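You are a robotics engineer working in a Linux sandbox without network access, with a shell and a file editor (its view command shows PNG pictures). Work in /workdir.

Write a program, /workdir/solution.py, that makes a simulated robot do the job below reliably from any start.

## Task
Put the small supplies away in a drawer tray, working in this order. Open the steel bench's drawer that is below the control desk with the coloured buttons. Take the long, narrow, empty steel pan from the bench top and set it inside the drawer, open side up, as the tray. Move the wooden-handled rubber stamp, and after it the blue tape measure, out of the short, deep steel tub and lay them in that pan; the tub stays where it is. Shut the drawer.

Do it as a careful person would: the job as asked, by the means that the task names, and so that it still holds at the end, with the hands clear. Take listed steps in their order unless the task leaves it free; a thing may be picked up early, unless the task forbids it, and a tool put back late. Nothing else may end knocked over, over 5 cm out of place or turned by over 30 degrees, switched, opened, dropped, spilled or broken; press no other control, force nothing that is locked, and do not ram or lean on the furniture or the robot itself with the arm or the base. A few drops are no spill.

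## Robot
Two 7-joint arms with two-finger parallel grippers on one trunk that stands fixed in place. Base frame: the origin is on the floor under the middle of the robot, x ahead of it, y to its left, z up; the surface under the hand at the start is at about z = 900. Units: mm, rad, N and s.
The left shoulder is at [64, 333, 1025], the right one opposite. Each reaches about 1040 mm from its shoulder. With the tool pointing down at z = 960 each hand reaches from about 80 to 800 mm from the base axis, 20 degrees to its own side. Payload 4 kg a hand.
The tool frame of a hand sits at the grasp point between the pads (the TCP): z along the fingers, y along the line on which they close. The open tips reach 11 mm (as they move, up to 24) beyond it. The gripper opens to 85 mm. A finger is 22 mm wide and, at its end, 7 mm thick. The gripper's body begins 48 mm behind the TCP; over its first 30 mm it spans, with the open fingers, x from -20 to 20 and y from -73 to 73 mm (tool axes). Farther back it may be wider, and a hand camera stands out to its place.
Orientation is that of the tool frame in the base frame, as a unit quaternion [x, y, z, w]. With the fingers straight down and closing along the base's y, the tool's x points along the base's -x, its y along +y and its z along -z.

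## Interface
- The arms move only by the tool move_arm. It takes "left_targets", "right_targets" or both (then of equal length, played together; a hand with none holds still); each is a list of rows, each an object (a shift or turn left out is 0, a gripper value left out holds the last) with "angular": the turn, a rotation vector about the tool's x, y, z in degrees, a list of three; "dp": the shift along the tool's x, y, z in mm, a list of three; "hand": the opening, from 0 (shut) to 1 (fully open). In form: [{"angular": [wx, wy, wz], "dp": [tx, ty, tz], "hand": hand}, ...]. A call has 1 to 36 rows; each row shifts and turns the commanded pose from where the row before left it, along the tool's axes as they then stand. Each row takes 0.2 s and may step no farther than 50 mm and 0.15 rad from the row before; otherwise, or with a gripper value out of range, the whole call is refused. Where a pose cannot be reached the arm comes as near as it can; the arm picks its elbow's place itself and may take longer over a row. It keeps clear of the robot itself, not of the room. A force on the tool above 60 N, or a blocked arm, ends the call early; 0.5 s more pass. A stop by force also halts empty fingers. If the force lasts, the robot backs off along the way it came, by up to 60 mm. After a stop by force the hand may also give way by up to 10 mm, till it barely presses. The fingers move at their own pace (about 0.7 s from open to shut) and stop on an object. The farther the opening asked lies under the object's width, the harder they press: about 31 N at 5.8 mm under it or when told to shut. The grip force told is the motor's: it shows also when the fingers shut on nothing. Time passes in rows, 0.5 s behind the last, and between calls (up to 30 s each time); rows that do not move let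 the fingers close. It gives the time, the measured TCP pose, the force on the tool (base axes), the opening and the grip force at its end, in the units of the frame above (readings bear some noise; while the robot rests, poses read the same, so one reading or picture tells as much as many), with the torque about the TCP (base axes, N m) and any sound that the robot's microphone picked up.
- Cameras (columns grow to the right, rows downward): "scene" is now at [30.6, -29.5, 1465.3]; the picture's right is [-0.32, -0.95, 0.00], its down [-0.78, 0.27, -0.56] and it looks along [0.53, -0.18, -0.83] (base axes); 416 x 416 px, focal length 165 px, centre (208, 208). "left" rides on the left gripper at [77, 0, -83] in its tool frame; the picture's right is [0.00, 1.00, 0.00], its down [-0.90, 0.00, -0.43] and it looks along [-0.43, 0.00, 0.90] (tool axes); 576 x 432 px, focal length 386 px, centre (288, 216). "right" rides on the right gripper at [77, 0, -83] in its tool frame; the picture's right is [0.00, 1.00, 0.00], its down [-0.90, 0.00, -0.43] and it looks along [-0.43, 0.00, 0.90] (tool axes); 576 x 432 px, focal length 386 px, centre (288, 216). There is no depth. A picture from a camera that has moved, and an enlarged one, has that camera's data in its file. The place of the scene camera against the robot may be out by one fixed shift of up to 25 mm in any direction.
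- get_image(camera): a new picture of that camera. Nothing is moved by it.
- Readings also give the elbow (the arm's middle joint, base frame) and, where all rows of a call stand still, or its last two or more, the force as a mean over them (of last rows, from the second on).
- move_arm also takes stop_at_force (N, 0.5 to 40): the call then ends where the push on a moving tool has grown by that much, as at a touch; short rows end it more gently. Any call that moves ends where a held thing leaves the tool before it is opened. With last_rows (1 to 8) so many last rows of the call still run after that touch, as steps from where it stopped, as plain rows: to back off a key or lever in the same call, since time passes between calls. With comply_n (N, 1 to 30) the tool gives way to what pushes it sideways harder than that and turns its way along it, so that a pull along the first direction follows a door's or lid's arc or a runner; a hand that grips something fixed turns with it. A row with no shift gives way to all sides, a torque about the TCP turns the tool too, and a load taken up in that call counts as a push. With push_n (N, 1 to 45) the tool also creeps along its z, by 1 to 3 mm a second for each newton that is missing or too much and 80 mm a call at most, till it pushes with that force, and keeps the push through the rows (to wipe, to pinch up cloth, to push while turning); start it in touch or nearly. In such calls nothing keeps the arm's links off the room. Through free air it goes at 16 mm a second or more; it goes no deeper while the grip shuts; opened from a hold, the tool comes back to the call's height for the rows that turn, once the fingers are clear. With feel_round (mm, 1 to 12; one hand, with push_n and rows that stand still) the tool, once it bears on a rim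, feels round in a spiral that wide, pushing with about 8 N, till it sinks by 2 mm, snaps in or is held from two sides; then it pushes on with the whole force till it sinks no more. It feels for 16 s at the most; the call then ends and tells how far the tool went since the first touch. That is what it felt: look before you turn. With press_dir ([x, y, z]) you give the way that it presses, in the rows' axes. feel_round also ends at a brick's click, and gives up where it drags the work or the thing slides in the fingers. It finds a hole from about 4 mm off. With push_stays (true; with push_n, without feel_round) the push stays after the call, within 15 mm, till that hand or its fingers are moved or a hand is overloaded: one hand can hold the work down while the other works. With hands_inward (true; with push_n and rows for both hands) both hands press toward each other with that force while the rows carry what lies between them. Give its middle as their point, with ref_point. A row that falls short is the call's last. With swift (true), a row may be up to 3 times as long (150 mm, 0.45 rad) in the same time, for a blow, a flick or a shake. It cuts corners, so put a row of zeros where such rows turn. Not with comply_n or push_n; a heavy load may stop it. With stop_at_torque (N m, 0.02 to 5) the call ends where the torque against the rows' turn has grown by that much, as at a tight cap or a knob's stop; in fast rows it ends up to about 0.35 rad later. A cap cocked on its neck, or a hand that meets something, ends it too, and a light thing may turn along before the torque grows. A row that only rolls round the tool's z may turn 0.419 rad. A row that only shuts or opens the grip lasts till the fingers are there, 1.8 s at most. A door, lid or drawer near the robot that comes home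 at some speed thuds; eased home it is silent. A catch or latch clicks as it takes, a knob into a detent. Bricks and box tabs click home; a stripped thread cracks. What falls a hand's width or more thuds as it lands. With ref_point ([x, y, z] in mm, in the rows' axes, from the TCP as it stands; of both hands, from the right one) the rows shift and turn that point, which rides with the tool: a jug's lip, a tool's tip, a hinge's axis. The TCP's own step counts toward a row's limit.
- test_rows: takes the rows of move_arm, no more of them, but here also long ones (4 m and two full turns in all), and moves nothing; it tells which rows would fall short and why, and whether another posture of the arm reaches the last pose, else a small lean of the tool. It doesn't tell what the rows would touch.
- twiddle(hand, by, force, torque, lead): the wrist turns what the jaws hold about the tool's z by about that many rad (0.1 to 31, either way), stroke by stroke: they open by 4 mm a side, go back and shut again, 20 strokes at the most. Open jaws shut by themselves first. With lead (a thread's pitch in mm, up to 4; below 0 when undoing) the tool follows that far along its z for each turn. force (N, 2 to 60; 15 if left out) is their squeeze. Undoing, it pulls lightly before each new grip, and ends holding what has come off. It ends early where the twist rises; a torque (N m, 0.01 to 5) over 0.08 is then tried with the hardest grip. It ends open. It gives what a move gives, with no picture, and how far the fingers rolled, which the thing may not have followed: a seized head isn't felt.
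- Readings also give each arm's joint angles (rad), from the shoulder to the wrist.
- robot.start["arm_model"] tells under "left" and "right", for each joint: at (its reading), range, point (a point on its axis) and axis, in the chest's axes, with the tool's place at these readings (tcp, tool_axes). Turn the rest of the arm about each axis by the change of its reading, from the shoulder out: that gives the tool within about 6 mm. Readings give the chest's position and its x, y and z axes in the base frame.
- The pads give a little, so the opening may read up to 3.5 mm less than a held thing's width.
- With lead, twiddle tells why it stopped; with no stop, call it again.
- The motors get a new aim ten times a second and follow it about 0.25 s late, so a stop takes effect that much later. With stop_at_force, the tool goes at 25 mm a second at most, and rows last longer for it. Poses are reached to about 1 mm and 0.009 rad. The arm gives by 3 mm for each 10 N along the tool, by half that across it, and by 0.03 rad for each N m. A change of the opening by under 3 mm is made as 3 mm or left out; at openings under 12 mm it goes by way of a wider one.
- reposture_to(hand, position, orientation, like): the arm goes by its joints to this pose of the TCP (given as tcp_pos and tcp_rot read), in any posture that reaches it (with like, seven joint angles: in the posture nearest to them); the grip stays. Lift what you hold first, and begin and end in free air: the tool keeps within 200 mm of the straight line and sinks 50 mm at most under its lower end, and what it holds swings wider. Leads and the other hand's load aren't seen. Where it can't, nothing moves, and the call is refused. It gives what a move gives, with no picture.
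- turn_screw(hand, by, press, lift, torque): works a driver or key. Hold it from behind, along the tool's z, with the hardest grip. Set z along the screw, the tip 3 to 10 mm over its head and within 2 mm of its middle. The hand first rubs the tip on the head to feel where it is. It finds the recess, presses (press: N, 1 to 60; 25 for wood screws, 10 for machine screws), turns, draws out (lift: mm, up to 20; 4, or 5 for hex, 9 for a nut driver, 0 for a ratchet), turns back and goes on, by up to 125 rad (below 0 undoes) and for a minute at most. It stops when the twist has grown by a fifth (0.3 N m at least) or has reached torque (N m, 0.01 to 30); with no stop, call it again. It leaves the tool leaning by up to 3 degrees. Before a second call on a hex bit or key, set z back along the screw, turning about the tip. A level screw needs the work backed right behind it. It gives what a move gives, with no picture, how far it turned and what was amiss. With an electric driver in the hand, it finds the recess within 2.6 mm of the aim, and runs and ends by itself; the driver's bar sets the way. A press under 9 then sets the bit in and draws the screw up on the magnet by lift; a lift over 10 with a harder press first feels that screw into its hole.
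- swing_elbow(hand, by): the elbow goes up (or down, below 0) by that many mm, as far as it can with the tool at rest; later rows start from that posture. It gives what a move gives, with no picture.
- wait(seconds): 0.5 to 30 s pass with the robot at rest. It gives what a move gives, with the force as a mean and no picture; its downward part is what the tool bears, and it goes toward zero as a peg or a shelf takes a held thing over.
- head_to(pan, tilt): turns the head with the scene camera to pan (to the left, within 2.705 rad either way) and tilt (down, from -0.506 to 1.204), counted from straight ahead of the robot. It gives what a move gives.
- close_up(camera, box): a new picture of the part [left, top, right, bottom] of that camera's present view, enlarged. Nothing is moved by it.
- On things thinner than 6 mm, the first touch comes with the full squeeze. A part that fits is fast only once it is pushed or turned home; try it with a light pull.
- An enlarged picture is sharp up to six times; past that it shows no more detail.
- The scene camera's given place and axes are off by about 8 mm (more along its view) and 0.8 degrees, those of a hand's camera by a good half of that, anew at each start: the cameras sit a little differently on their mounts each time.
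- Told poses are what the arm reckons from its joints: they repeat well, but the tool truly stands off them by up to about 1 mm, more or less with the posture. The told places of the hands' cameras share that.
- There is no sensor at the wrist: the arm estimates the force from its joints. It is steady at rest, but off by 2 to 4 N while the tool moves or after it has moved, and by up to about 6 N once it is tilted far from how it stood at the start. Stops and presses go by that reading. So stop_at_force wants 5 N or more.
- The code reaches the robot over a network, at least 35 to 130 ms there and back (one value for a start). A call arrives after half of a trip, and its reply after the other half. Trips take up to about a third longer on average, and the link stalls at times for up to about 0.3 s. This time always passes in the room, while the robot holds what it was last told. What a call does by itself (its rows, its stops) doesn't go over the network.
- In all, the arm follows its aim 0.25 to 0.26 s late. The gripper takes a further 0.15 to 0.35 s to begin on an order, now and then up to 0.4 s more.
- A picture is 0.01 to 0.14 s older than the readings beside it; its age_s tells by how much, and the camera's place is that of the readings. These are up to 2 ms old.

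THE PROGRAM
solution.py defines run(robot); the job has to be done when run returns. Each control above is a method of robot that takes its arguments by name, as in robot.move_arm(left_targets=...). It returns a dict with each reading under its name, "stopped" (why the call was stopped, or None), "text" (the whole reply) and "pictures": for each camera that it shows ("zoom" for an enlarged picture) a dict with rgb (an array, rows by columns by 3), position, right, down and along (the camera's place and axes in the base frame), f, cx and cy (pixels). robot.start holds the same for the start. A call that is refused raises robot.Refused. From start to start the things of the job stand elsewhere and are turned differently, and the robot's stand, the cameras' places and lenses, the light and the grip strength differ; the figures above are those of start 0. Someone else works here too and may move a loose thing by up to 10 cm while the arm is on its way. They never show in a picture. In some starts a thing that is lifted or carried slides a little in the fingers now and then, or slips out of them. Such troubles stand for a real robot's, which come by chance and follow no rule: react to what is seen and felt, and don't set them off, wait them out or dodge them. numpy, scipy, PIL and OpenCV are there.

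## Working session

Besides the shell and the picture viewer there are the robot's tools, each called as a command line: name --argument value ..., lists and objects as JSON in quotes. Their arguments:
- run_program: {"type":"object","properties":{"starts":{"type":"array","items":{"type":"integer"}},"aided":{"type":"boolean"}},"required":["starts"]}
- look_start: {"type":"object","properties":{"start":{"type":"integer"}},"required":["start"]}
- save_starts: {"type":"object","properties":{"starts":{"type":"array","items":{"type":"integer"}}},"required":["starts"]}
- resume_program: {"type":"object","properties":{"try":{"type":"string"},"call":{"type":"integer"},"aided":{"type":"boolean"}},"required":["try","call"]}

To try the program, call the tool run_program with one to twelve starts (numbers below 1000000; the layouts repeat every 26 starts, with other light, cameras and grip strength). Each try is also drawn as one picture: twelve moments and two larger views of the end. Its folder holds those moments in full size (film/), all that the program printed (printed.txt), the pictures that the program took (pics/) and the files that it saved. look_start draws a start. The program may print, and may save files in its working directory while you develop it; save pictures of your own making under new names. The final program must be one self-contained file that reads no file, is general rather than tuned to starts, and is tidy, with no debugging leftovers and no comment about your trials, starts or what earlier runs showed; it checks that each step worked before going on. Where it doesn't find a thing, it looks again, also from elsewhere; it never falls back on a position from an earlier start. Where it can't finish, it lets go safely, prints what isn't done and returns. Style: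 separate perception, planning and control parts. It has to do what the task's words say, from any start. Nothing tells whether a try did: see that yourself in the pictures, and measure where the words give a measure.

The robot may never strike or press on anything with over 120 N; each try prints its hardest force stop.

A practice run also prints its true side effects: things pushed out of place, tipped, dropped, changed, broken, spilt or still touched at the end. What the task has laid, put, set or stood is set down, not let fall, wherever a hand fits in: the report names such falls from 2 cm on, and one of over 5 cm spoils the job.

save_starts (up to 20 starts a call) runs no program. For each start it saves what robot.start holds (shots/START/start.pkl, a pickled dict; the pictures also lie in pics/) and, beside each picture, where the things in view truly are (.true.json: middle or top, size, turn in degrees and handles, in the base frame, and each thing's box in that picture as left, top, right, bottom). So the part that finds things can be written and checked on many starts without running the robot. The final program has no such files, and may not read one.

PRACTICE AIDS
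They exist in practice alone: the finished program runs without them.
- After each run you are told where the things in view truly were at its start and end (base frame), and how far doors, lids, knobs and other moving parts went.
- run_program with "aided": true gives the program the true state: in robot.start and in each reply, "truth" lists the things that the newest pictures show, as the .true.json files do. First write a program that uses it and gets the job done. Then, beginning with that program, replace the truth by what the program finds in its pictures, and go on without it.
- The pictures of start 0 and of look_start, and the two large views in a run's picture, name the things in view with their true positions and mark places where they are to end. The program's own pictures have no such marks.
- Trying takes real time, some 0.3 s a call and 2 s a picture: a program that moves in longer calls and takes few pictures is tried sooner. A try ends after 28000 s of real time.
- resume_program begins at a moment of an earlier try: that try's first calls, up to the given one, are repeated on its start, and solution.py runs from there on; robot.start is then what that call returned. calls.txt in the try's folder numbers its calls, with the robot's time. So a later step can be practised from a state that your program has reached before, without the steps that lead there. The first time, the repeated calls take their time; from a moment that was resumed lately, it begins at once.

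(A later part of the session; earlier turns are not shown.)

View /workdir/runs/034_start7806/film.png

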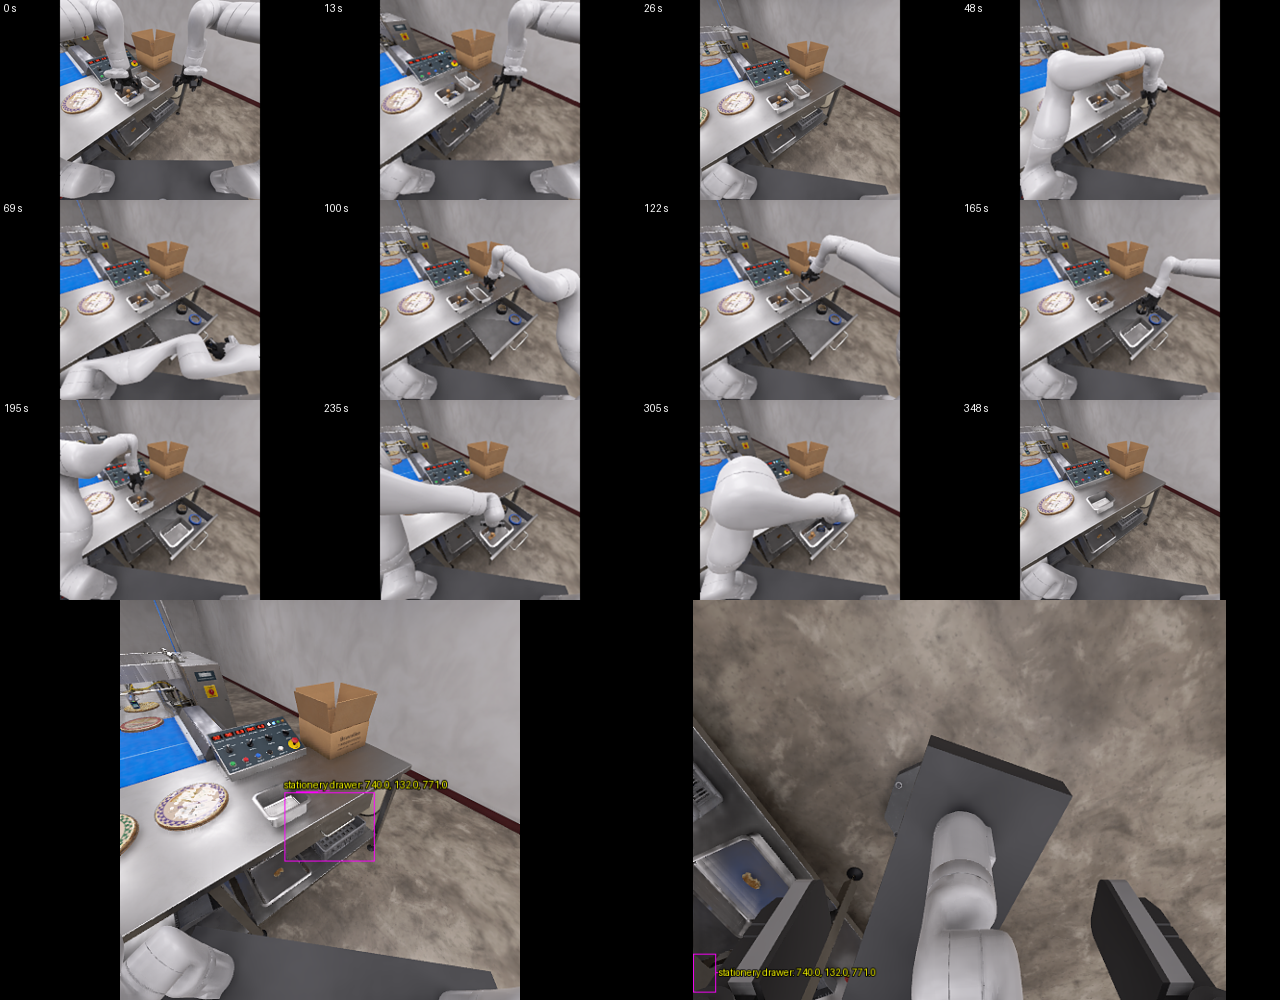

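run_program --starts '[7824,7825]'

```text
start 7824: the program ran to its end; ended at 345 s after 175 calls; force stops 0; side effects: scrap tub was pushed out of place; scrap tub was to be left alone; picture: runs/036_start7824/film.png
truly, at the start (base frame, mm): stationery drawer middle [697.0, -315.0, 771.0], slid to 0.0 (shut 0.0, open 380.0); small steel pan middle [410.0, -518.0, 932.0], turned -166.0 degrees; rubber stamp middle [838.0, -173.0, 943.0], turned -135.0 degrees; small pan top [410.0, -518.0, 904.0], turned -166.0 degrees; tape measure middle [788.0, -123.0, 937.0], turned -135.0 degrees; front flap of the packing case middle [540.0, -688.0, 1141.0], turned to 100.0 degrees (shut 0.0, open 125.0); scrap tub middle [813.0, -148.0, 940.0], turned -135.0 degrees; left flap of the packing case middle [776.0, -688.0, 1137.0], turned to 100.0 degrees (shut 0.0, open 125.0)
truly, at the end (base frame, mm): stationery drawer middle [465.0, -83.0, 771.0], slid to 329.1 (shut 0.0, open 380.0); small steel pan middle [558.0, -58.0, 767.0], turned -129.0 degrees; inside of the stationery drawer top [506.0, -124.0, 735.0], turned -135.0 degrees; rubber stamp middle [593.0, 23.0, 771.0], turned -171.0 degrees; small pan top [558.0, -58.0, 739.0], turned -129.0 degrees; tape measure middle [859.0, -127.0, 933.0], turned -131.0 degrees; front flap of the packing case middle [540.0, -688.0, 1141.0], turned to 100.0 degrees (shut 0.0, open 125.0)
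truly, parts that move: stationery drawer slides from 0 (shut) to 380 (open) mm: 0 at the start, 0 to 329.1 on the way, 329.1 at the end; front flap of the packing case turns from 0 (shut) to 125 (open) degrees: 100 at the start, 100 to 100 on the way, 100 at the end; left flap of the packing case turns from 0 (shut) to 125 (open) degrees: 100 at the start, 100 to 100 on the way, 100 at the end; right flap of the packing case turns from 0 (shut) to 125 (open) degrees: 100 at the start, 100 to 100 on the way, 100 at the end; emergency stop slides from 0 (shut) to 9 (open) mm: 0 at the start, 0 to 0 on the way, 0 at the end; count zero button slides from 0 (shut) to 5 (open) mm: -0 at the start, -0 to -0 on the way, -0 at the end; reset button slides from 0 (shut) to 5 (open) mm: -0 at the start, -0 to -0 on the way, -0 at the end; stop button slides from 0 (shut) to 5 (open) mm: -0 at the start, -0 to -0 on the way, -0 at the end
Trying again, as the tape measure could not be set down.
Stopped, as the pan was not found. Not done: lay the tape measure in the pan, shut the drawer.

start 7825: the program ran to its end; ended at 338 s after 163 calls; force stops 0; side effects: none; picture: runs/036_start7825/film.png
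truly, at the start (base frame, mm): stationery drawer middle [697.0, -315.0, 771.0], slid to 0.0 (shut 0.0, open 380.0); small steel pan middle [414.0, -518.0, 932.0], turned 148.0 degrees; rubber stamp middle [838.0, -173.0, 943.0], turned -135.0 degrees; small pan top [414.0, -518.0, 904.0], turned 148.0 degrees; tape measure middle [788.0, -123.0, 937.0], turned -135.0 degrees; front flap of the packing case middle [540.0, -688.0, 1141.0], turned to 100.0 degrees (shut 0.0, open 125.0)
truly, at the end (base frame, mm): stationery drawer middle [697.0, -315.0, 771.0], slid to -0.0 (shut 0.0, open 380.0); small steel pan middle [741.0, -250.0, 767.0], turned -134.0 degrees; rubber stamp middle [781.0, -208.0, 778.0], turned -130.0 degrees; tape measure middle [706.0, -287.0, 772.0], turned -135.0 degrees; front flap of the packing case middle [540.0, -688.0, 1141.0], turned to 100.0 degrees (shut 0.0, open 125.0)
truly, parts that move: stationery drawer slides from 0 (shut) to 380 (open) mm: 0 at the start, 0 to 331 on the way, -0 at the end; front flap of the packing case turns from 0 (shut) to 125 (open) degrees: 100 at the start, 100 to 100 on the way, 100 at the end; right flap of the packing case turns from 0 (shut) to 125 (open) degrees: 100 at the start, 100 to 100 on the way, 100 at the end; left flap of the packing case turns from 0 (shut) to 125 (open) degrees: 100 at the start, 100 to 100 on the way, 100 at the end; reset button slides from 0 (shut) to 5 (open) mm: -0 at the start, -0 to -0 on the way, -0 at the end; stop button slides from 0 (shut) to 5 (open) mm: -0 at the start, -0 to -0 on the way, -0 at the end; jog button slides from 0 (shut) to 5 (open) mm: -0 at the start, -0 to -0 on the way, -0 at the end; start button slides from 0 (shut) to 5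 (open) mm: -0 at the start, -0 to -0 on the way, -0 at the end
```

```bash
cd /workdir && cmp solution.py dev/good_033.py && echo same; ls runs/034_start7806; for d in runs/034_* runs/035_*; do if [ -s $d/printed.txt ]; then echo "$d: $(cat $d/printed.txt | tr '\n' '|')"; fi; done; cat tubs.py; python tubs.py 034; python tubs.py 035; grep -n -i -E 'open\(|pickle|np\.load|imwrite|truth|debug|trial|start [0-9]' solution.py | head
```

```text
same
calls.txt
film
film.png
pics
printed.txt
solution.py
runs/034_start7806: Trying again, as the pan is not where it was.|
runs/034_start7807: Trying again, as the pan is not where it was.|
runs/035_start7812: Trying again, as the pan is not where it was.|
runs/035_start7813: Trying again, as the pan is not where it was.|
import pickle,glob,sys
for d in sorted(glob.glob(f'runs/{sys.argv[1]}_*')):
    seq=[]
    for f in sorted(glob.glob(d+'/p*.pkl')):
        t=pickle.load(open(f,'rb'))['truth'].get('scrap tub')
        if t and (not seq or (t['centre'][:2],t['yaw'])!=seq[-1][1:]): seq.append((f[-7:-4],t['centre'][:2],t['yaw']))
    print(d[5:],seq)
034_start7800 []
034_start7801 []
034_start7802 []
034_start7803 []
034_start7804 []
034_start7805 []
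034_start7806 []
034_start7807 []
034_start7808 []
034_start7809 []
034_start7810 []
034_start7811 []
035_start7812 []
035_start7813 []
035_start7814 []
035_start7815 []
035_start7816 []
035_start7817 []
035_start7818 []
035_start7819 []
035_start7820 []
035_start7821 []
035_start7822 []
035_start7823 []
1715:        def is_open():
```

View /workdir/runs/036_start7824/film.png

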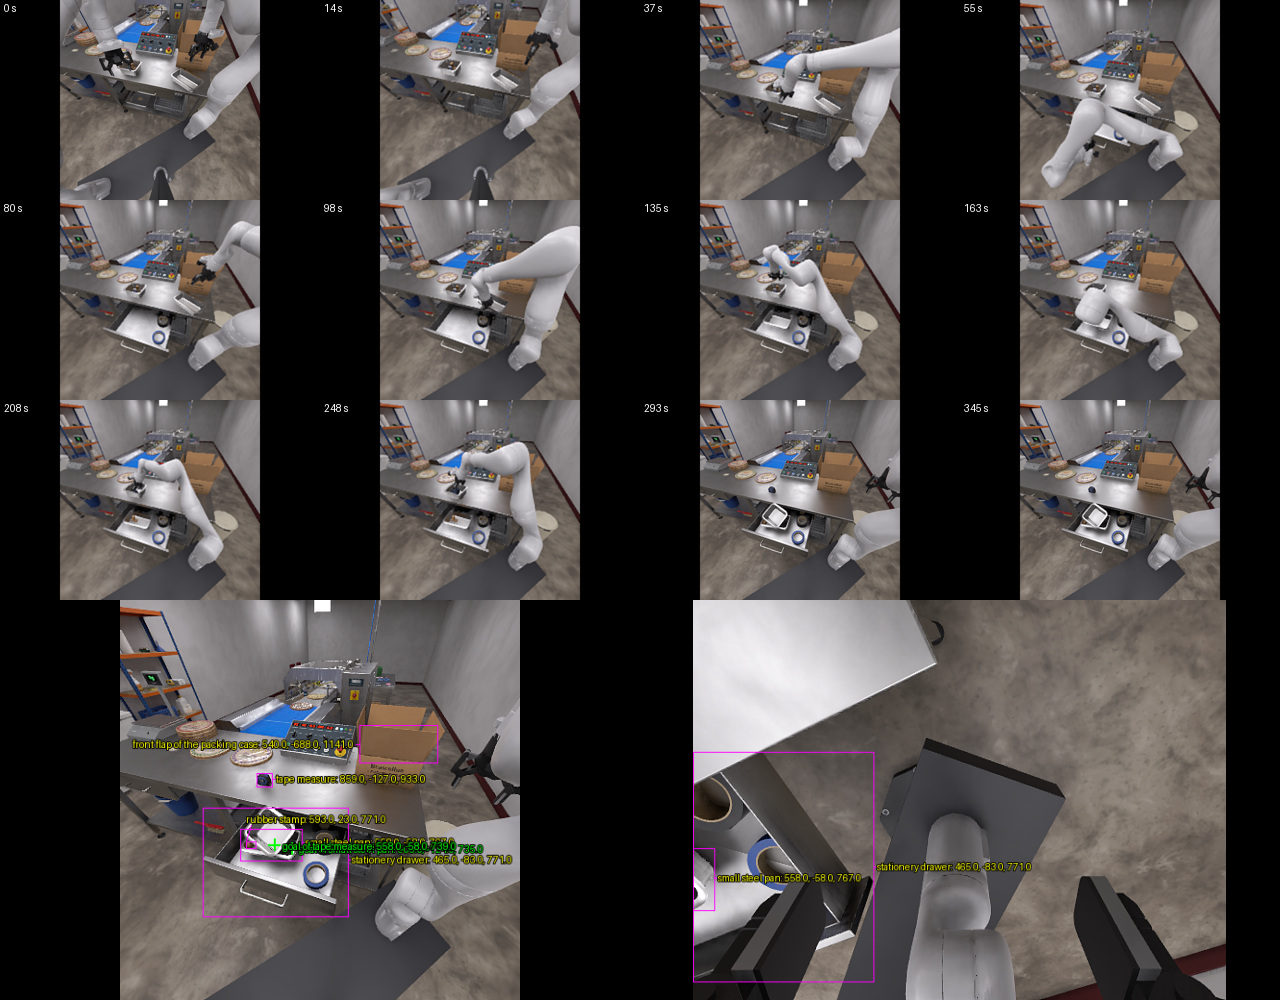

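```bash
cd /workdir && cat runs/036_start7824/printed.txt && ls runs/036_start7824/pics | tr '\n' ' ' && cut -c1-150 runs/036_start7824/calls.txt | sed -n '95,180p'
```

```text
Trying again, as the tape measure could not be set down.
Stopped, as the pan was not found. Not done: lay the tape measure in the pan, shut the drawer.
000_left.json 000_left.png 000_right.json 000_right.png 000_scene.json 000_scene.png 001_scene.json 001_scene.png 002_zoom.json 002_zoom.png 015_scene.json 015_scene.png 016_zoom.json 016_zoom.png 020_right.json 020_right.png 022_right.json 022_right.png 046_right.json 046_right.png 050_right.json 050_right.png 054_right.json 054_right.png 059_right.json 059_right.png 061_right.json 061_right.png 077_right.json 077_right.png 079_right.json 079_right.png 082_right.json 082_right.png 088_right.json 088_right.png 090_right.json 090_right.png 099_right.json 099_right.png 106_right.json 106_right.png 109_right.json 109_right.png 112_right.json 112_right.png 115_right.json 115_right.png 121_right.json 121_right.png 123_right.json 123_right.png 138_right.json 138_right.png 141_right.json 141_right.png 143_right.json 143_right.png 148_right.json 148_right.png 150_right.json 150_right.png 158_right.json 158_right.png 172_right.json 172_right.png 174_right.json 174_right.png 180_scene.json 180_scene.png 181_zoom.json 181_zoom.png 184_right.json 184_right.png 186_right.json 186_right.png 190_right.json 190_right.png 192_right.json 192_right.png 194_right.json 194_right.png 196_right.json 196_right.png 198_right.json 198_right.png 202_right.json 202_right.png 204_right.json 204_right.png 207_right.json 207_right.png 95 201.6 s test_rows
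96 201.7 s get_image
97 203.9 s move_arm
98 203.9 s get_image
99 206.8 s move_arm
100 207.9 s move_arm
101 208.7 s move_arm
102 209.8 s move_arm
103 210.6 s move_arm
104 211.3 s move_arm
105 212.8 s move_arm
106 214.8 s move_arm
107 216.8 s reposture_to
108 218.7 s reposture_to
109 219.9 s reposture_to
110 221.5 s move_arm
111 221.6 s get_image
112 224.6 s reposture_to
113 226.4 s reposture_to
114 226.5 s get_image
115 229.2 s reposture_to
116 229.3 s get_image
117 235.3 s move_arm
118 236.6 s reposture_to
119 236.7 s test_rows
120 236.7 s get_image
121 238.9 s move_arm
122 239.0 s get_image
123 241.8 s move_arm
124 243.7 s move_arm
125 246.2 s move_arm
126 247.9 s move_arm
127 249.6 s move_arm
128 251.3 s move_arm
129 251.4 s get_image
130 259.9 s move_arm
131 261.1 s move_arm
132 262.0 s move_arm
133 269.1 s move_arm
134 272.9 s move_arm
135 274.3 s move_arm
136 275.5 s move_arm
137 277.0 s move_arm
138 279.8 s reposture_to
139 281.0 s reposture_to
140 282.4 s move_arm
141 282.5 s get_image
142 284.5 s reposture_to
143 284.6 s get_image
144 287.6 s reposture_to
145 289.9 s reposture_to
146 292.2 s reposture_to
147 293.3 s head_to
148 293.4 s get_image
149 293.4 s close_up
150 301.2 s reposture_to
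151 303.5 s reposture_to
152 303.5 s get_image
153 308.7 s reposture_to
154 308.7 s get_image
155 311.5 s reposture_to
156 313.4 s reposture_to
157 313.5 s get_image
158 316.8 s reposture_to
159 316.8 s get_image
160 319.7 s reposture_to
161 319.8 s get_image
162 322.9 s reposture_to
163 322.9 s get_image
164 326.3 s reposture_to
165 326.4 s get_image
166 329.5 s reposture_to
167 331.5 s reposture_to
168 331.6 s get_image
169 334.5 s reposture_to
170 334.6 s get_image
171 337.3 s reposture_to
172 339.5 s reposture_to
173 339.6 s get_image
174 342.7 s reposture_to
175 344.9 s reposture_to
```

```bash
cd /workdir && wc -l dev/*.py | tail -30 && cat dev/p4_job.py
```

```text
    98 dev/dbg.py
    19 dev/drop.py
    24 dev/e1.py
    39 dev/e2.py
    20 dev/e3.py
    41 dev/ev.py
  1877 dev/final.py
    29 dev/geo.py
  1776 dev/good_017.py
  1874 dev/good_018.py
  1817 dev/good_024.py
  1821 dev/good_028.py
  1829 dev/good_030.py
  1877 dev/good_033.py
    48 dev/kin.py
     6 dev/only_bench.py
   240 dev/p0_common.py
   438 dev/p1_perception.py
   665 dev/p2_planning.py
   103 dev/p3_control.py
   431 dev/p4_job.py
    11 dev/post.py
    14 dev/res.py
    22 dev/tip.py
    52 dev/xlib.py
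 15171 total


# ======================================================================================
# The job
# ======================================================================================

class Mover:
    """Brings the arms to where a step begins; only one arm is out at a time."""

    def __init__(self, robot, scene):
        self.scene, self.planner = scene, Planner(robot.start, scene)
        self.arms = Arms(robot, self.planner.arms)

    def go(self, side, posture):
        for _ in range(3):
            if self.arms.away_from(side, posture) < 1:
                return
            hand = hand_balls(round(self.arms.width(side)), 14)
            route = self.planner.route(side, self.arms.postures(), posture, hand)
            if route is None:
                raise Trouble(f'there is no free route for the {side} arm')
            if self.arms.travel(side, route):
                return
        raise Trouble(f'the {side} arm strayed from its route')

    def park(self, *sides):
        for side in sides:
            if self.arms.away_from(side, PARKED) > 50:
                self.go(side, PARKED)

    def begin(self, plans):
        """Goes to the beginning of the first plan that the robot confirms, and gives that plan."""
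        reason = 'it is out of reach or hemmed in'
        for plan in plans[:5]:
            side, stroke = plan.side, plan.stroke
            try:
                self.park(OTHER[side])
                self.arms.grip(side, min(stroke.opening, self.arms.width(side)))
                self.go(side, plan.posture)
            except Trouble as trouble:
                reason = trouble
                continue
            if len(stroke.poses) == 1 or self.arms.can_reach(side, stroke.poses[1:]):
                self.arms.grip(side, stroke.opening)
                return plan
        raise Trouble(reason)

    def look(self, spot, distance, spread=1.0, earlier=(), slant=np.eye(3)):
        """A hand camera's picture from above a spot, taken from another place than the earlier pictures."""
        strokes = look_strokes(spot, distance, spread, [picture.place for picture in earlier], slant)
        return self.arms.hand_picture(self.begin(self.planner.plans(strokes, self.arms.postures())).side)


class Surveyor:
    """Looks for things and keeps the scene up to date."""
    SURE_OUTLINE, SURE_SUPPLY = 0.42, 0.49
    HANDLE_VIEWS = ((-30, 0.45), (30, 0.17), (50, 0.58), (-60, 0.3), (0, 0.05), (110, 0.37), (-110, 0.5), (0, 0.7))

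    def __init__(self, mover):
        self.mover, self.arms, self.scene = mover, mover.arms, mover.scene
        self.handle_pictures = []

    def rough_bench(self):
        """The bench's frame from the head's view of the control desk."""
        pan, _ = self.arms.state['head pan, tilt']
        for direction in (None, (pan, 0.7), (pan + 0.9, 0.7), (pan - 0.9, 0.7)):
            view = self.arms.head_picture(direction)
            for pixel, _ in blobs(view, 'yellow', 15, 110)[:4]:
                if (frame := find_desk(self.arms.head_close_up(view, pixel, 150))) is not None:
                    return frame
            self.mover.park(*SIDES)
        raise Trouble('the control desk was not found')

    def find_bench(self):
        self.scene.bench = self.rough_bench()
        overview = self.overview()
        for vessel in (TUB, PAN):
            self.scene.places[vessel] = self.glimpse(overview, vessel)
        self.find_handle()

    def find_handle(self):
        """Fixes the bench's frame by the shut drawer's handle; views at different slants tell it from lower edges."""
        bench, pictures = self.scene.bench, self.handle_pictures
        for along, slant in self.HANDLE_VIEWS[len(pictures):]:
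            try:
                spot = to_base(bench, (along, 0, BAR_Z + 40))
                pictures.append(self.mover.look(spot, 350, 0.4, slant=turn(bench[:3, 0], -slant)))
            except Trouble:
                continue
            if len(pictures) > 1:
                sighting = find_outline(pictures, bench_outline(), bench, 85, 0.1)
                if sighting.score > 0.3 + 0.56 / len(pictures):
                    self.scene.bench = sighting.frame
                    return
        raise Trouble("the drawer's handle was not found")

    def find_drawer(self):
        """Checks how far the drawer is out, and gives the picture; the hand's own measure is the finer one."""
        scene = self.scene

        def on_runners(places):
            along, out, _ = np.moveaxis(to_local(scene.bench, places), -1, 0)
            return (np.abs(along) < 6) & (out > -9)

        for along, slant in ((0, 0.2), (-80, 0.4), (80, 0.1)):
            wide_open = scene.opening > 150
            spot = to_base(scene.drawer(), (along, -100 * wide_open, BAR_Z))
            picture = self.mover.look(spot, 370, 0.4, slant=turn(scene.bench[:3, 0], 0 if wide_open else -slant))
            for reach, sure in ((6, 0.58), (120, self.SURE_OUTLINE)):
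                sighting = find_outline([picture], handle_outline(), scene.drawer(), reach, 0, on_runners)
                if sighting.score > sure:
                    seen = to_local(scene.bench, sighting.frame[:3, 3])[1]
                    if abs(seen - scene.opening) > BAR_THICKNESS:
                        scene.slide_to(seen)
                    return picture
        raise Trouble("the drawer's handle was not found")

    def find_rolls(self, picture):
        scene, drawer = self.scene, self.scene.drawer()

        def free_floor(places):
            x, y, _ = np.moveaxis(to_local(drawer, places), -1, 0)
            inside = np.abs(x) < DRAWER_HALF_WIDTH - 50, y < FRONT_INSIDE - 50, y > BENCH_EDGE - scene.opening - 20
            return np.all([*inside, *(np.hypot(x - a, y - b) > 90 for a, b, _ in scene.rolls)], axis=0)

        scene.rolls = []
        for height in ROLL_HEIGHTS:
            guess = drawer @ upright(0, -200, DRAWER_FLOOR)
            sighting = find_outline([picture], roll_outline(height), guess, 240, 0, free_floor)
            if sighting.score > 0.35:
                scene.rolls.append((*to_local(drawer, sighting.frame[:3, 3])[:2], DRAWER_FLOOR + height))

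    def fit_vessel(self, pictures, vessel, spot, reach):
        """The best fit of a vessel's rim near a spot, standing on the bench or, the pan, in the open drawer."""
        scene, fits = self.scene, [Sighting(np.eye(4), 0.0)]
        others = [frame for thing, frame in scene.places.items() if thing in {PAN, TUB} - {vessel}]
        for level, side in ((BENCH_Z, -1), (DRAWER_FLOOR, 1)):
            def allowed(places):
                out = to_local(scene.bench, places)[..., 1] - BENCH_EDGE
                apart = [np.linalg.norm(places - frame[:3, 3], axis=-1) > 140 for frame in others]
                return np.all([side * out > -20, out < scene.opening, out > -480, *apart], axis=0)

            if side * (to_local(scene.bench, spot)[1] - BENCH_EDGE) > -reach / 2 and (
                    side < 0 or vessel is PAN and scene.opening > 100):
                guess = upright(*spot[:2], level)
                fits.append(find_outline(pictures, rim_outline(vessel), guess, reach, np.pi / 2, allowed))
        return max(fits, key=lambda fit: fit.score)

    def overview(self):
        """The head's picture of the bench, with the arms out of the way."""
        self.mover.park(*SIDES)
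        middle = to_base(self.scene.bench, BENCH_MIDDLE)
        view = self.arms.head_picture((np.arctan2(middle[1], middle[0]), 0.75))
        return self.arms.head_close_up(view, view.project(middle), 170)

    def glimpse(self, overview, vessel):
        return self.fit_vessel([overview], vessel, to_base(self.scene.bench, BENCH_MIDDLE), 440).frame

    def likely_spots(self, vessel):
        yield self.scene.places[vessel][:3, 3]
        yield self.glimpse(self.overview(), vessel)[:3, 3]
        yield from self.all_spots()

    def all_spots(self):
        """Spots that cover the open drawer and the front of the bench."""
        scene = self.scene
        yield to_base(scene.bench, (0, max(scene.opening / 2 - 45, 0), DRAWER_FLOOR))
        yield from to_base(scene.bench, [(x, y, BENCH_Z) for y in (-120, -280) for x in (200, -20, -260)])

    def find_vessel(self, vessel):
        """Finds a vessel with a hand's camera, and gives the picture that shows it whole."""
        for spot in self.likely_spots(vessel):
            for reach in (170, 40):
                try:
                    picture = self.mover.look(spot + vessel.height * UP, 310)
                except Trouble:
                    break
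                sighting = self.fit_vessel([picture], vessel, spot, reach)
                if sighting.score < 0.75 * self.SURE_OUTLINE:
                    break
                spot, rim = sighting.frame[:3, 3], resample(vessel.ring(0, vessel.height), 10)[0]
                if sighting.score > self.SURE_OUTLINE and picture.shows(to_base(sighting.frame, rim)).mean() > 0.7:
                    self.scene.note(vessel, sighting.frame)
                    return picture
        raise Trouble(f'the {vessel.name} was not found')

    def find_supply(self, supply, vessels):
        """Looks for a supply in these vessels, then in the drawer and on the bench; notes the other one if near."""
        scene = self.scene
        scene.places.pop(supply, None)
        for where in (*vessels, *self.all_spots()):
            try:
                if isinstance(where, Vessel):
                    first, spot = self.find_vessel(where), scene.places[where][:3, 3]
                else:
                    first, spot = self.mover.look(where + 40 * UP, 330), where
                spots = scene.supports(spot, 120 if isinstance(where, Vessel) else 220)
                sighting = find_supply([first], supply, spots)
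                if sighting.score < 0.6 * self.SURE_SUPPLY:
                    continue
                middle = supply.middle(sighting.frame)
                second = self.mover.look(middle, 270, 0.6, [first])
            except Trouble:
                continue
            sighting = find_supply([first, second], supply, scene.supports(middle, 60))
            if sighting.score < self.SURE_SUPPLY:
                sighting = find_supply([second], supply, scene.supports(middle, 130))
            if sighting.score > self.SURE_SUPPLY:
                scene.places[supply] = sighting.frame
                self.note_supply(STAMP if supply is TAPE else TAPE, [first, second], spots)
                return
        raise Trouble(f'the {supply.name} was not found')

    def note_supply(self, supply, pictures, spots):
        """Notes a supply if the pictures show it on these spots, and forgets it if it was there and they do not."""
        sighting, places = find_supply(pictures, supply, spots), self.scene.places
        if sighting.score > self.SURE_SUPPLY:
            places[supply] = sighting.frame
        elif supply in places and np.linalg.norm(spots - places[supply][:3, 3], axis=1).min() < 40:
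            del places[supply]

    def refit(self, side, thing):
        """The score of a thing near its known place in a new picture from this hand, and how far off it is."""
        picture, frame = self.arms.hand_picture(side), self.scene.places[thing]
        if isinstance(thing, Vessel):
            sighting = follow_vessel([picture], thing, frame)
        else:
            sighting = follow_supply([picture], thing, frame)
        return sighting.score, gap(sighting.frame, frame)[0]

    def is_still_there(self, side, thing):
        score, shift = self.refit(side, thing)
        return score > 0.45 and shift < (14 if thing is PAN else 7)

    def is_elsewhere(self, side, thing):
        score, shift = self.refit(side, thing)
        return score > 0.6 and shift > 20


class Job:
    """The steps of the job; each is tried again from a fresh look until a picture shows that it is done."""
    TRIES = 8
    SAG = {PAN: 60, STAMP: 35, TAPE: 35}    # how much too low a load may hang after sliding or tilting in the fingers

    def __init__(self, robot):
        self.scene = Scene()
        self.mover = Mover(robot, self.scene)
        self.arms, self.planner, self.surveyor = self.mover.arms, self.mover.planner, Surveyor(self.mover)

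    def until(self, done, look, act):
        reason = 'it did not stay as it was left'
        for _ in range(self.TRIES):
            if done():
                return
            try:
                act()
            except Trouble as trouble:
                reason = trouble
                print(f'Trying again, as {trouble}.')
            look()
        if not done():
            raise Trouble(reason)

    # ---- The drawer

    def open_drawer(self):
        scene, surveyor = self.scene, self.surveyor

        def is_open():
            room_for_pan = PAN.width + BENCH_EDGE - FRONT_INSIDE + 12
            return scene.opening > max(min(scene.widest_opening() - 8, 270), room_for_pan)

        def look():
            if scene.opening == 0:
                surveyor.find_handle()
            else:
                surveyor.find_rolls(surveyor.find_drawer())

        surveyor.find_bench()
        self.until(is_open, look, lambda: self.slide_drawer(scene.widest_opening()))

    def shut_drawer(self):
        self.check_pan()
        self.until(lambda: self.scene.opening < 4, self.surveyor.find_drawer, lambda: self.slide_drawer(0))

    def slide_drawer(self, target):
        scene, arms = self.scene, self.arms
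        plan = self.mover.begin(self.planner.plans(slide_strokes(scene, target), arms.postures(), DRAWER))
        side, (_, grasp, end, _) = plan.side, plan.stroke.poses
        outward, before = scene.bench[:3, 1], scene.opening

        def opening():
            return before + (arms.tool(side) - grasp)[:3, 3] @ outward

        def slide(distance, **how):
            return arms.move(side, shifted(arms.aims[side], distance * outward), **how)

        try:
            if not arms.move(side, grasp, stop_at_force=12) or abs(arms.grip(side, 0) - BAR_THICKNESS) > 4:
                raise Trouble('the handle was missed')
            goal = before + (end - grasp)[:3, 3] @ outward
            way = np.sign(goal - before)
            going = abs(goal - before) < 25 or slide(goal - before - 20 * way, step=15, comply_n=8)
            if going and goal > 1:
                slide(goal - opening() + 0.2 * max(-way * arms.force(side) @ outward, 0) * way, step=5)
            elif going:
                limit = min(abs(arms.force(side) @ outward) + 14, 48)
                going = slide(8 - opening(), step=4) and slide(-9, step=1)
                while going and opening() > -6 and arms.force(side) @ outward < limit:
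                    going = slide(-4, step=1)
            scene.slide_to(max(opening(), 0))
        finally:
            if np.linalg.norm(arms.force(side)) > 6:
                arms.move(side, shifted(arms.aims[side], 0.15 * arms.force(side)), step=3)
            arms.grip(side, plan.stroke.parting)
            arms.move(side, backed(arms.aims[side], 65), step=15)

    # ---- The pan and the supplies

    def set_pan(self):
        self.surveyor.find_vessel(TUB)
        self.surveyor.find_vessel(PAN)
        self.until(lambda: is_low(self.scene.places[PAN]), lambda: self.surveyor.find_vessel(PAN),
                   lambda: self.carry(PAN, pan_plans(self.planner, self.arms.postures())))

    def stow(self, supply):
        scene, surveyor = self.scene, self.surveyor

        def look():
            if not is_low(scene.places[supply]):
                surveyor.find_vessel(PAN)
            surveyor.find_supply(supply, (PAN, TUB) if is_low(scene.places[supply]) else (TUB, PAN))

        def act():
            if plans := supply_plans(self.planner, self.arms.postures(), supply):
                self.carry(supply, plans)
            else:
                self.drag(supply, drag_plans(self.planner, self.arms.postures(), supply))

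        surveyor.find_supply(supply, (TUB, PAN))
        self.until(lambda: supply in scene.in_pan(), look, act)

    def check_pan(self):
        """Stows again what the last look did not show in the pan."""
        for supply in (STAMP, TAPE):
            if supply not in self.scene.in_pan():
                self.stow(supply)

    def carry(self, thing, plans):
        """Picks a thing up, carries it and sets it down; if it cannot be set down there, it is put back."""
        plan = self.mover.begin(plans)
        arms, side, stroke = self.arms, plan.side, plan.stroke
        lead, path, away = np.split(np.array(stroke.poses), [stroke.grip, stroke.release + 1])
        goal = path[-1] @ stroke.hold
        self.pick(side, thing, stroke)
        passed = 0
        while passed < len(path) - 2 and arms.move(side, path[passed + 1], step=20 if passed else 12):
            passed += 1
        arrived = (passed == len(path) - 2
                   and not (thing is not PAN and is_low(goal) and self.surveyor.is_elsewhere(side, PAN))
                   and self.set_down(side, path[-1]) < self.SAG[thing])
        if (arms.width(side) if arrived else arms.grip(side, 0)) < stroke.width / 3:
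            self.scene.note(thing, arms.tool(side) @ stroke.hold)
            arms.move(side, shifted(arms.aims[side], max(lead[0][2, 3] - arms.aims[side][2, 3], 0) * UP))
            raise Trouble(f'the {thing.name} slipped out')
        if not arrived:
            arms.move(side, *path[max(passed, 1):0:-1], step=15)
            self.set_down(side, path[0])
            self.let_go(side, stroke.parting, *lead[::-1])
            raise Trouble(f'the {thing.name} could not be set down')
        self.scene.note(thing, goal)
        self.let_go(side, stroke.parting, *away)

    def pick(self, side, thing, stroke):
        arms, poses = self.arms, stroke.poses
        for index in range(1, stroke.grip + 1):
            if not self.surveyor.is_still_there(side, thing):
                reason = f'the {thing.name} is not where it was'
            elif not arms.move(side, poses[index], stop_at_force=9) and gap(arms.tool(side), poses[index])[0] > 5:
                reason = f'the hand met something on its way to the {thing.name}'
            elif index == stroke.grip and abs(arms.grip(side, 0) - stroke.width) > 6:
                reason = f'the grip missed the {thing.name}'
            else:
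                continue
            self.let_go(side, stroke.opening, *poses[index - 1::-1])
            raise Trouble(reason)

    def drag(self, supply, plans):
        """Draws a supply along under the fingertips, bearing on it lightly."""
        plan = self.mover.begin(plans)
        arms, side, (above, near, touch, end, _) = self.arms, plan.side, plan.stroke.poses
        if not self.surveyor.is_still_there(side, supply):
            raise Trouble(f'the {supply.name} is not where it was')
        arms.move(side, near, shifted(touch, -8 * UP), stop_at_force=7)
        if abs((arms.tool(side) - touch)[2, 3]) > 7:
            arms.move(side, above)
            raise Trouble(f'the fingertips missed the {supply.name}')
        pressed = shifted(arms.aims[side], -2.5 * UP)
        arms.move(side, pressed, shifted(pressed, (end - touch)[:3, 3]), step=5)
        arms.move(side, backed(arms.aims[side], 90), step=15)

    def set_down(self, side, goal):
        """Lowers the load till it bears, and tells how far above the goal that was."""
        def height():
            return self.arms.tool(side)[2, 3] - goal[2, 3]

        for force in (7, 12):
            if height() > 4:
                self.arms.move(side, shifted(goal, -8 * UP), stop_at_force=force)
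        return height()

    def let_go(self, side, opening, *way_out):
        self.arms.grip(side, opening)
        self.arms.move(side, *way_out, step=15)


def run(robot):
    job = Job(robot)
    steps = [('open the drawer', job.open_drawer), ('set the pan in the drawer', job.set_pan),
             ('lay the stamp in the pan', lambda: job.stow(STAMP)),
             ('lay the tape measure in the pan', lambda: job.stow(TAPE)), ('shut the drawer', job.shut_drawer)]
    try:
        while steps:
            steps[0][1]()
            steps.pop(0)
    except Trouble as trouble:
        print(f'Stopped, as {trouble}. Not done: {", ".join(name for name, _ in steps)}.')
    try:
        job.mover.park(*SIDES)
    except Trouble as trouble:
        print(f'The arms are not parked, as {trouble}.')
```

```bash
cd /workdir && python - <<'E'
from PIL import Image, ImageDraw
names=['115','121','123','138','141','143','148','150','158','172','174','184']
W,H=480,360
im=Image.new('RGB',(W*3,H*4))
for i,n in enumerate(names):
    p=Image.open(f'runs/036_start7824/pics/{n}_right.png').convert('RGB').resize((W,H))
    ImageDraw.Draw(p).text((4,4),n,fill=(255,255,0))
    im.paste(p,((i%3)*W,(i//3)*H))
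im.save('view_b.png')
E
ls runs/036_start7824/film; cat runs/036_start7824/pics/158_right.json; cat runs/036_start7824/pics/150_right.json; cat dev/dbg.py; cat mkres.py; cat dev/res.py; cat build.sh
```

```text
00_0s.png
01_14s.png
02_37s.png
03_55s.png
04_80s.png
05_98s.png
06_135s.png
07_163s.png
08_208s.png
09_248s.png
10_293s.png
11_345s.png
{"position": [543.7, -95.9, 1164.6], "right": [0.7069, -0.7073, -0.0029], "down": [-0.7051, -0.7042, -0.0833], "along": [0.0569, 0.061, -0.9966], "f": 386.1, "cx": 288.0, "cy": 216.0, "age_s": 0.025}{"position": [809.0, -151.4, 1107.7], "right": [0.7264, -0.6872, 0.0043], "down": [-0.6846, -0.7241, -0.0842], "along": [0.061, 0.0582, -0.9965], "f": 386.1, "cx": 288.0, "cy": 216.0, "age_s": 0.028}

# ---------------- development logging (not part of the final file)
import pickle as _pk, time as _tm, traceback as _tb
_LOG=open('log.txt','w'); _T={}; _N=[0]; _J=[None]; _T0=_tm.time()
def _log(*a):
    t=_J[0].state.get('t',0) if _J[0] else 0
    print(f'[{t:6.1f} #{_N[0]}]',*a,file=_LOG,flush=True)
def _r(v,n=1): return np.round(np.asarray(v,float),n).tolist()
_call=Arms.call
def call(self,name,**k):
    _J[0]=self
    if not _T:
        for t in self.state.get('truth') or []: _T[t['name']]=t
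    try: r=_call(self,name,**k)
    except Trouble as e:
        _log(name,'REFUSED',e); raise
    _N[0]+=1
    for t in r.get('truth') or []: _T[t['name']]=t
    if name=='move_arm':
        s='left' if 'left_targets' in k else 'right'; rows=k[s+'_targets']
        _log('  move',s,len(rows),rows[0].get('hand',''),{a:b for a,b in k.items() if 'targets' not in a},'tcp',r[s+'_tcp_pos'],'F',r[s+'_force'],'w',r[s+'_gripper_width'],*(['g',r[s+'_grasp_force']] if rows[0].get('hand')==0 else []),(r['stopped'] or '')[:90],[f'{a}: {b}' for a,b in r.items() if 'reach' in a or 'sound' in a or 'hear' in a] or '')
    if name=='reposture_to':
        s=k['hand']; d=np.abs(np.array(r[s+'_joint angles'])-k['like']).max()
        if d>0.22 or r['stopped']: _log('  reposture',s,_r(k['like'],2),r[s+'_joint angles'],r['stopped'])
    return r
Arms.call=call
_PN=[0]
def _keep(fn):
    def w(self,*a,**k):
        p=fn(self,*a,**k); p.n=_PN[0]; _PN[0]+=1
        cv2.imwrite(f'p{p.n:02d}.jpg',p.rgb[...,::-1],[1,97])
        _pk.dump(dict(place=p.place,axes=p.axes,f=p.focal,centre=p.centre,clear=np.packbits(p.clear),truth=dict(_T),state={a:b for a,b in self.state.items() if a not in('pictures','truth','text')}),open(f'p{p.n:02d}.pkl','wb'))
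        return p
    return w
for _n in('hand_picture','head_picture','head_close_up'): setattr(Arms,_n,_keep(getattr(Arms,_n)))
_NAMES={'pan':'small steel pan','tub':'scrap tub','stamp':'rubber stamp','tape measure':'tape measure'}
def _err(name,f,mid,per):
    t=_T.get(_NAMES[name])
    if not t: return ''
    return f"err {_r(mid-t['centre'])} yaw {(np.degrees(yaw_of(f))-t['yaw']+per/2)%per-per/2:.1f} tilt {np.degrees(np.arccos(np.clip(f[2,2],-1,1))):.0f}/{t['tilt']}"
_CALLS=[]
def _rec(kind,pics,*a):
    _CALLS.append((kind,[p.n for p in pics],*a)); _pk.dump(_CALLS,open('fits.pkl','wb'))
_fo=find_outline
def find_outline(pics,outline,guess,reach,swing,allowed=None):
    t=_tm.process_time(); r=_fo(pics,outline,guess,reach,swing,allowed); z=outline[0][0][2]
    name={63:'pan',78:'tub',790:'handle' if len(outline)==2 else 'bench'}.get(z,'roll'); e=''
    if name in _NAMES: e=_err(name,r.frame,to_base(r.frame,(0,0,z/2+1)),180)
    elif name!='roll' and 'stationery drawer' in _T:
        d=_T['stationery drawer']; n=unit(d['axis']); f=upright(*d['handles'][0][:2],0,np.arctan2(n[1],n[0])-np.pi/2)
        e=f"err {_r(to_local(f,r.frame[:3,3])[:2])} yaw {np.degrees((yaw_of(r.frame)-yaw_of(f)+np.pi)%(2*np.pi)-np.pi):.2f} now {d['now']}"
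    _rec(name,pics,guess,reach,swing,r.frame,r.score)
    _log('outline',name,[p.n for p in pics],f'score {r.score:.2f}',_r(r.frame[:3,3]),e,f'{_tm.process_time()-t:.1f}s'); return r
find_outline=find_outline
_fs,_fl,_IN=find_supply,follow_supply,[0]
def find_supply(pics,sup,spots):
    t=_tm.process_time(); _IN[0]=1; r=_fs(pics,sup,spots); _IN[0]=0; _rec(sup.name,pics,spots.astype(np.float32),r.frame,r.score)
    _log('find',sup.name,[p.n for p in pics],f'score {r.score:.2f}',_r(sup.middle(r.frame)),_err(sup.name,r.frame,sup.middle(r.frame),180),f'{_tm.process_time()-t:.1f}s'); return r
def follow_supply(pics,sup,frame):
    r=_fl(pics,sup,frame)
    if not _IN[0]:
        _rec('follow '+sup.name,pics,frame,r.frame,r.score); _log('follow',sup.name,[p.n for p in pics],f'score {r.score:.2f}',_r(r.frame[:3,3]-frame[:3,3]),_err(sup.name,r.frame,sup.middle(r.frame),180))
    return r
_fd=find_desk
def find_desk(p):
    r=_fd(p); _log('desk',p.n,None if r is None else (_r(r[:2,3]),round(np.degrees(yaw_of(r)),1))); return r
_pl=Planner.plans
def plans(self,strokes,postures,handled=None):
    t=_tm.process_time(); r=_pl(self,strokes,postures,handled)
    if r:
        p=r[0]; s=p.stroke; g=s.poses[s.grip]
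        _log('plans',getattr(handled,'name',handled),len(strokes),len(r),p.side,f'cost {p.cost:.2f} ({s.cost:.2f})',_r(p.posture,2),'grip',_r(g[:3,3],0),f'tilt {np.degrees(np.arccos(-g[2,2])):.0f} w {s.width}','end',_r(s.poses[s.release][:3,3],0),f'gap {self.hand_gap(s,handled,12):.1f}',f'{_tm.process_time()-t:.1f}s')
    else: _log('plans',getattr(handled,'name',handled),len(strokes),'NONE',f'{_tm.process_time()-t:.1f}s')
    return r
Planner.plans=plans
_ro=Planner.route
def route(self,*a):
    t=_tm.process_time(); r=_ro(self,*a)
    if r is None or len(r)>2: _log('route',a[0],None if r is None else len(r),f'{_tm.process_time()-t:.1f}s')
    return r
Planner.route=route
_cr=Arms.can_reach
def can_reach(self,*a):
    r=_cr(self,*a); _N[0]+=1
    if not r: _log('test_rows: falls short')
    return r
Arms.can_reach=can_reach
_print=print
def print(*a,**k):
    if 'file' not in k: _log('PRINT',*a)
    _print(*a,**k)
_run=run
def run(robot):
    try: _run(robot)
    except Exception:
        _log(_tb.format_exc()); raise
    finally: _print(f'wall {_tm.time()-_T0:.0f}s cpu {_tm.process_time():.0f}s pics {_PN[0]}')
exec(open('t3.py').read().split("if __name__")[0])
st=load('/workdir/shots/5212/start.pkl'); b=bench_true(5212)
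m={s:[x.tolist() for x in find_mount([st['pictures'][s]],85.1)] for s in SIDES}
keep={k:v for k,v in st.items() if k not in('pictures','text','truth')}
open('dev/res.py','w').write(f'''
_ST={keep!r}
_MT={m!r}
def _resumed(robot):
    global find_mount
    now=dict(robot.start); robot.start.update({{**_ST,**now,'pictures':dict(left='left',right='right')}})
    find_mount=lambda shots,o: tuple(np.array(x) for x in _MT[shots[0]])
    job=Job(robot); sc=job.scene; sc.bench=np.array({b.tolist()!r}); sc.opening=329.7; sc.rolls=[(-160,-164,760),(-150,-324,783)]
    sc.places[TUB]=upright(813,-78,900,0.785); sc.places[PAN]=upright(503,50,735,0.785); sc.places[STAMP]=upright(545,93,739,0.94)
    return job
def _run(robot):
    job=_resumed(robot)
    try: job.stow(TAPE); job.shut_drawer()
    except Trouble as t: print('STOP',t)
''')

_ST={'stopped': None, 't': 0.0, 'left_tcp_pos': [361.6, 105.2, 1190.0], 'left_tcp_rot': [-0.003, 1.0, 0.001, 0.0], 'left_force': [0.0, 0.0, 0.0], 'left_ft_torque': [0.0, 0.0, 0.0], 'left_gripper_width': 85.1, 'left_grasp_force': 0.2, 'left_joint angles': [0.546, 0.164, -0.115, 1.218, 0.021, 1.761, 2.478], 'left_elbow': [121.0, 299.0, 1440.0], 'right_tcp_pos': [365.4, -278.6, 1183.4], 'right_tcp_rot': [0.0, 1.0, 0.0, 0.0], 'right_force': [0.0, 0.0, 0.0], 'right_ft_torque': [0.0, 0.0, 0.0], 'right_gripper_width': 85.1, 'right_grasp_force': 0.1, 'right_joint angles': [1.988, -0.417, 1.22, 1.449, 0.403, 1.824, 2.45], 'right_elbow': [134.9, -477.2, 1412.0], 'chest position': [0.0, 0.1, 1024.8], 'chest axes': [[1.0, 0.0, 0.0], [0.0, 1.0, 0.0], [0.0, 0.0, 1.0]], 'head pan, tilt': [-0.264, 0.845], 'arm_model': {'left': {'at': [0.54716, 0.16458, -0.11572, 1.21754, 0.02042, 1.76051, 2.47907], 'range': [[-3.05433, 3.05433], [-2.19911, 2.19911], [-3.05433, 3.05433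], [0.03491, 2.53073], [-3.05433, 3.05433], [-2.04204, 2.04204], [-3.05433, 3.05433]], 'point': [[60.0, 330.0, -128.4], [62.8, 334.6, 0.0], [95.6, 322.1, 207.5], [121.1, 299.1, 415.2], [279.2, 169.0, 454.6], [361.4, 105.2, 474.6], [361.4, 105.3, 307.1]], 'axis': [[0.0, 0.0, -1.0], [0.5202, 0.854, 0.0], [0.14, -0.0853, 0.9865], [0.6141, 0.789, -0.0189], [0.7772, -0.6004, 0.1886], [0.6111, 0.7915, 0.0012], [0.0007, 0.001, -1.0]], 'slides': [False, False, False, False, False, False, False], 'tcp': [361.5, 105.4, 165.1], 'tool_axes': [[-1.0, -0.005, -0.0007], [-0.005, 1.0, 0.001], [0.0007, 0.001, -1.0]]}, 'right': {'at': [1.98776, -0.41661, 1.22068, 1.44827, 0.40352, 1.82369, 2.45097], 'range': [[-3.05433, 3.05433], [-2.19911, 2.19911], [-3.05433, 3.05433], [0.03491, 2.53073], [-3.05433, 3.05433], [-2.04204, 2.04204], [-3.05433, 3.05433]], 'point': [[60.0, -330.0, -128.4], [64.9, -327.8, 0.0], [105.2, -403.1, 192.4], [135.5, -476.8, 387.2], [286.8, -344.1, 441.6], [365.8, -278.6, 468.1], [365.6, -278.5, 300.6]], 'axis': [[0.0, 0.0, 1.0], [-0.9143, -0.405, 0.0], [-0.1639, 0.37, -0.9145], [-0.6615, 0.6465, 0.3801], [-0.7464, -0.617, -0.2495], [-0.6371, 0.7708, -0.0002], [0.0004, 0.0005, 1.0]], 'slides': [False, False, False, False, False, False, False], 'tcp': [365.5, -278.6, 158.6], 'tool_axes': [[-1.0, -0.0001, 0.0004], [-0.0001, 1.0, -0.0005], [-0.0004, -0.0005, -1.0]]}}}
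_MT={'left': [[75.8856127568004, -0.8493697418043813, -84.19628888470383], [[0.0014517182079506691, 0.9999985554114622, -0.0008841351919010936], [-0.8992789301540324, 0.0009187987510045641, -0.43737692038810017], [-0.43737547621610423, 0.0014300293157632482, 0.8992789649028738]]], 'right': [[75.11967894429965, 5.467682537451389, -83.3935353727073], [[0.007471307857847548, 0.9999637585098329, -0.004081834316854018], [-0.9038872509719357, 0.005007411950491052, -0.42774381609274414], [-0.42770787459350107, 0.006885309902004441, 0.9038919046672707]]]}
def _resumed(robot):
    global find_mount
    now=dict(robot.start); robot.start.update({**_ST,**now,'pictures':dict(left='left',right='right')})
    find_mount=lambda shots,o: tuple(np.array(x) for x in _MT[shots[0]])
    job=Job(robot); sc=job.scene; sc.bench=np.array([[0.7071067811865475, -0.7071067811865476, 0.0, 563.0], [0.7071067811865476, 0.7071067811865475, 0.0, -110.0], [0.0, 0.0, 1.0, 0.0], [0.0, 0.0, 0.0, 1.0]]); sc.opening=329.7; sc.rolls=[(-160,-164,760),(-150,-324,783)]
    sc.places[TUB]=upright(813,-78,900,0.785); sc.places[PAN]=upright(503,50,735,0.785); sc.places[STAMP]=upright(545,93,739,0.94)
    return job
def _run(robot):
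    job=_resumed(robot)
    try: job.stow(TAPE); job.shut_drawer()
    except Trouble as t: print('STOP',t)
#!/bin/bash
cd /workdir; cat dev/p0_common.py dev/p1_perception.py dev/p2_planning.py dev/p3_control.py dev/p4_job.py > dev/final.py
if [ "$1" = final ]; then cp dev/final.py solution.py; else cat dev/final.py dev/dbg.py > solution.py; fi
python3 -c "import ast;ast.parse(open('/workdir/solution.py').read())" && wc -l solution.py
```

View /workdir/view_b.png

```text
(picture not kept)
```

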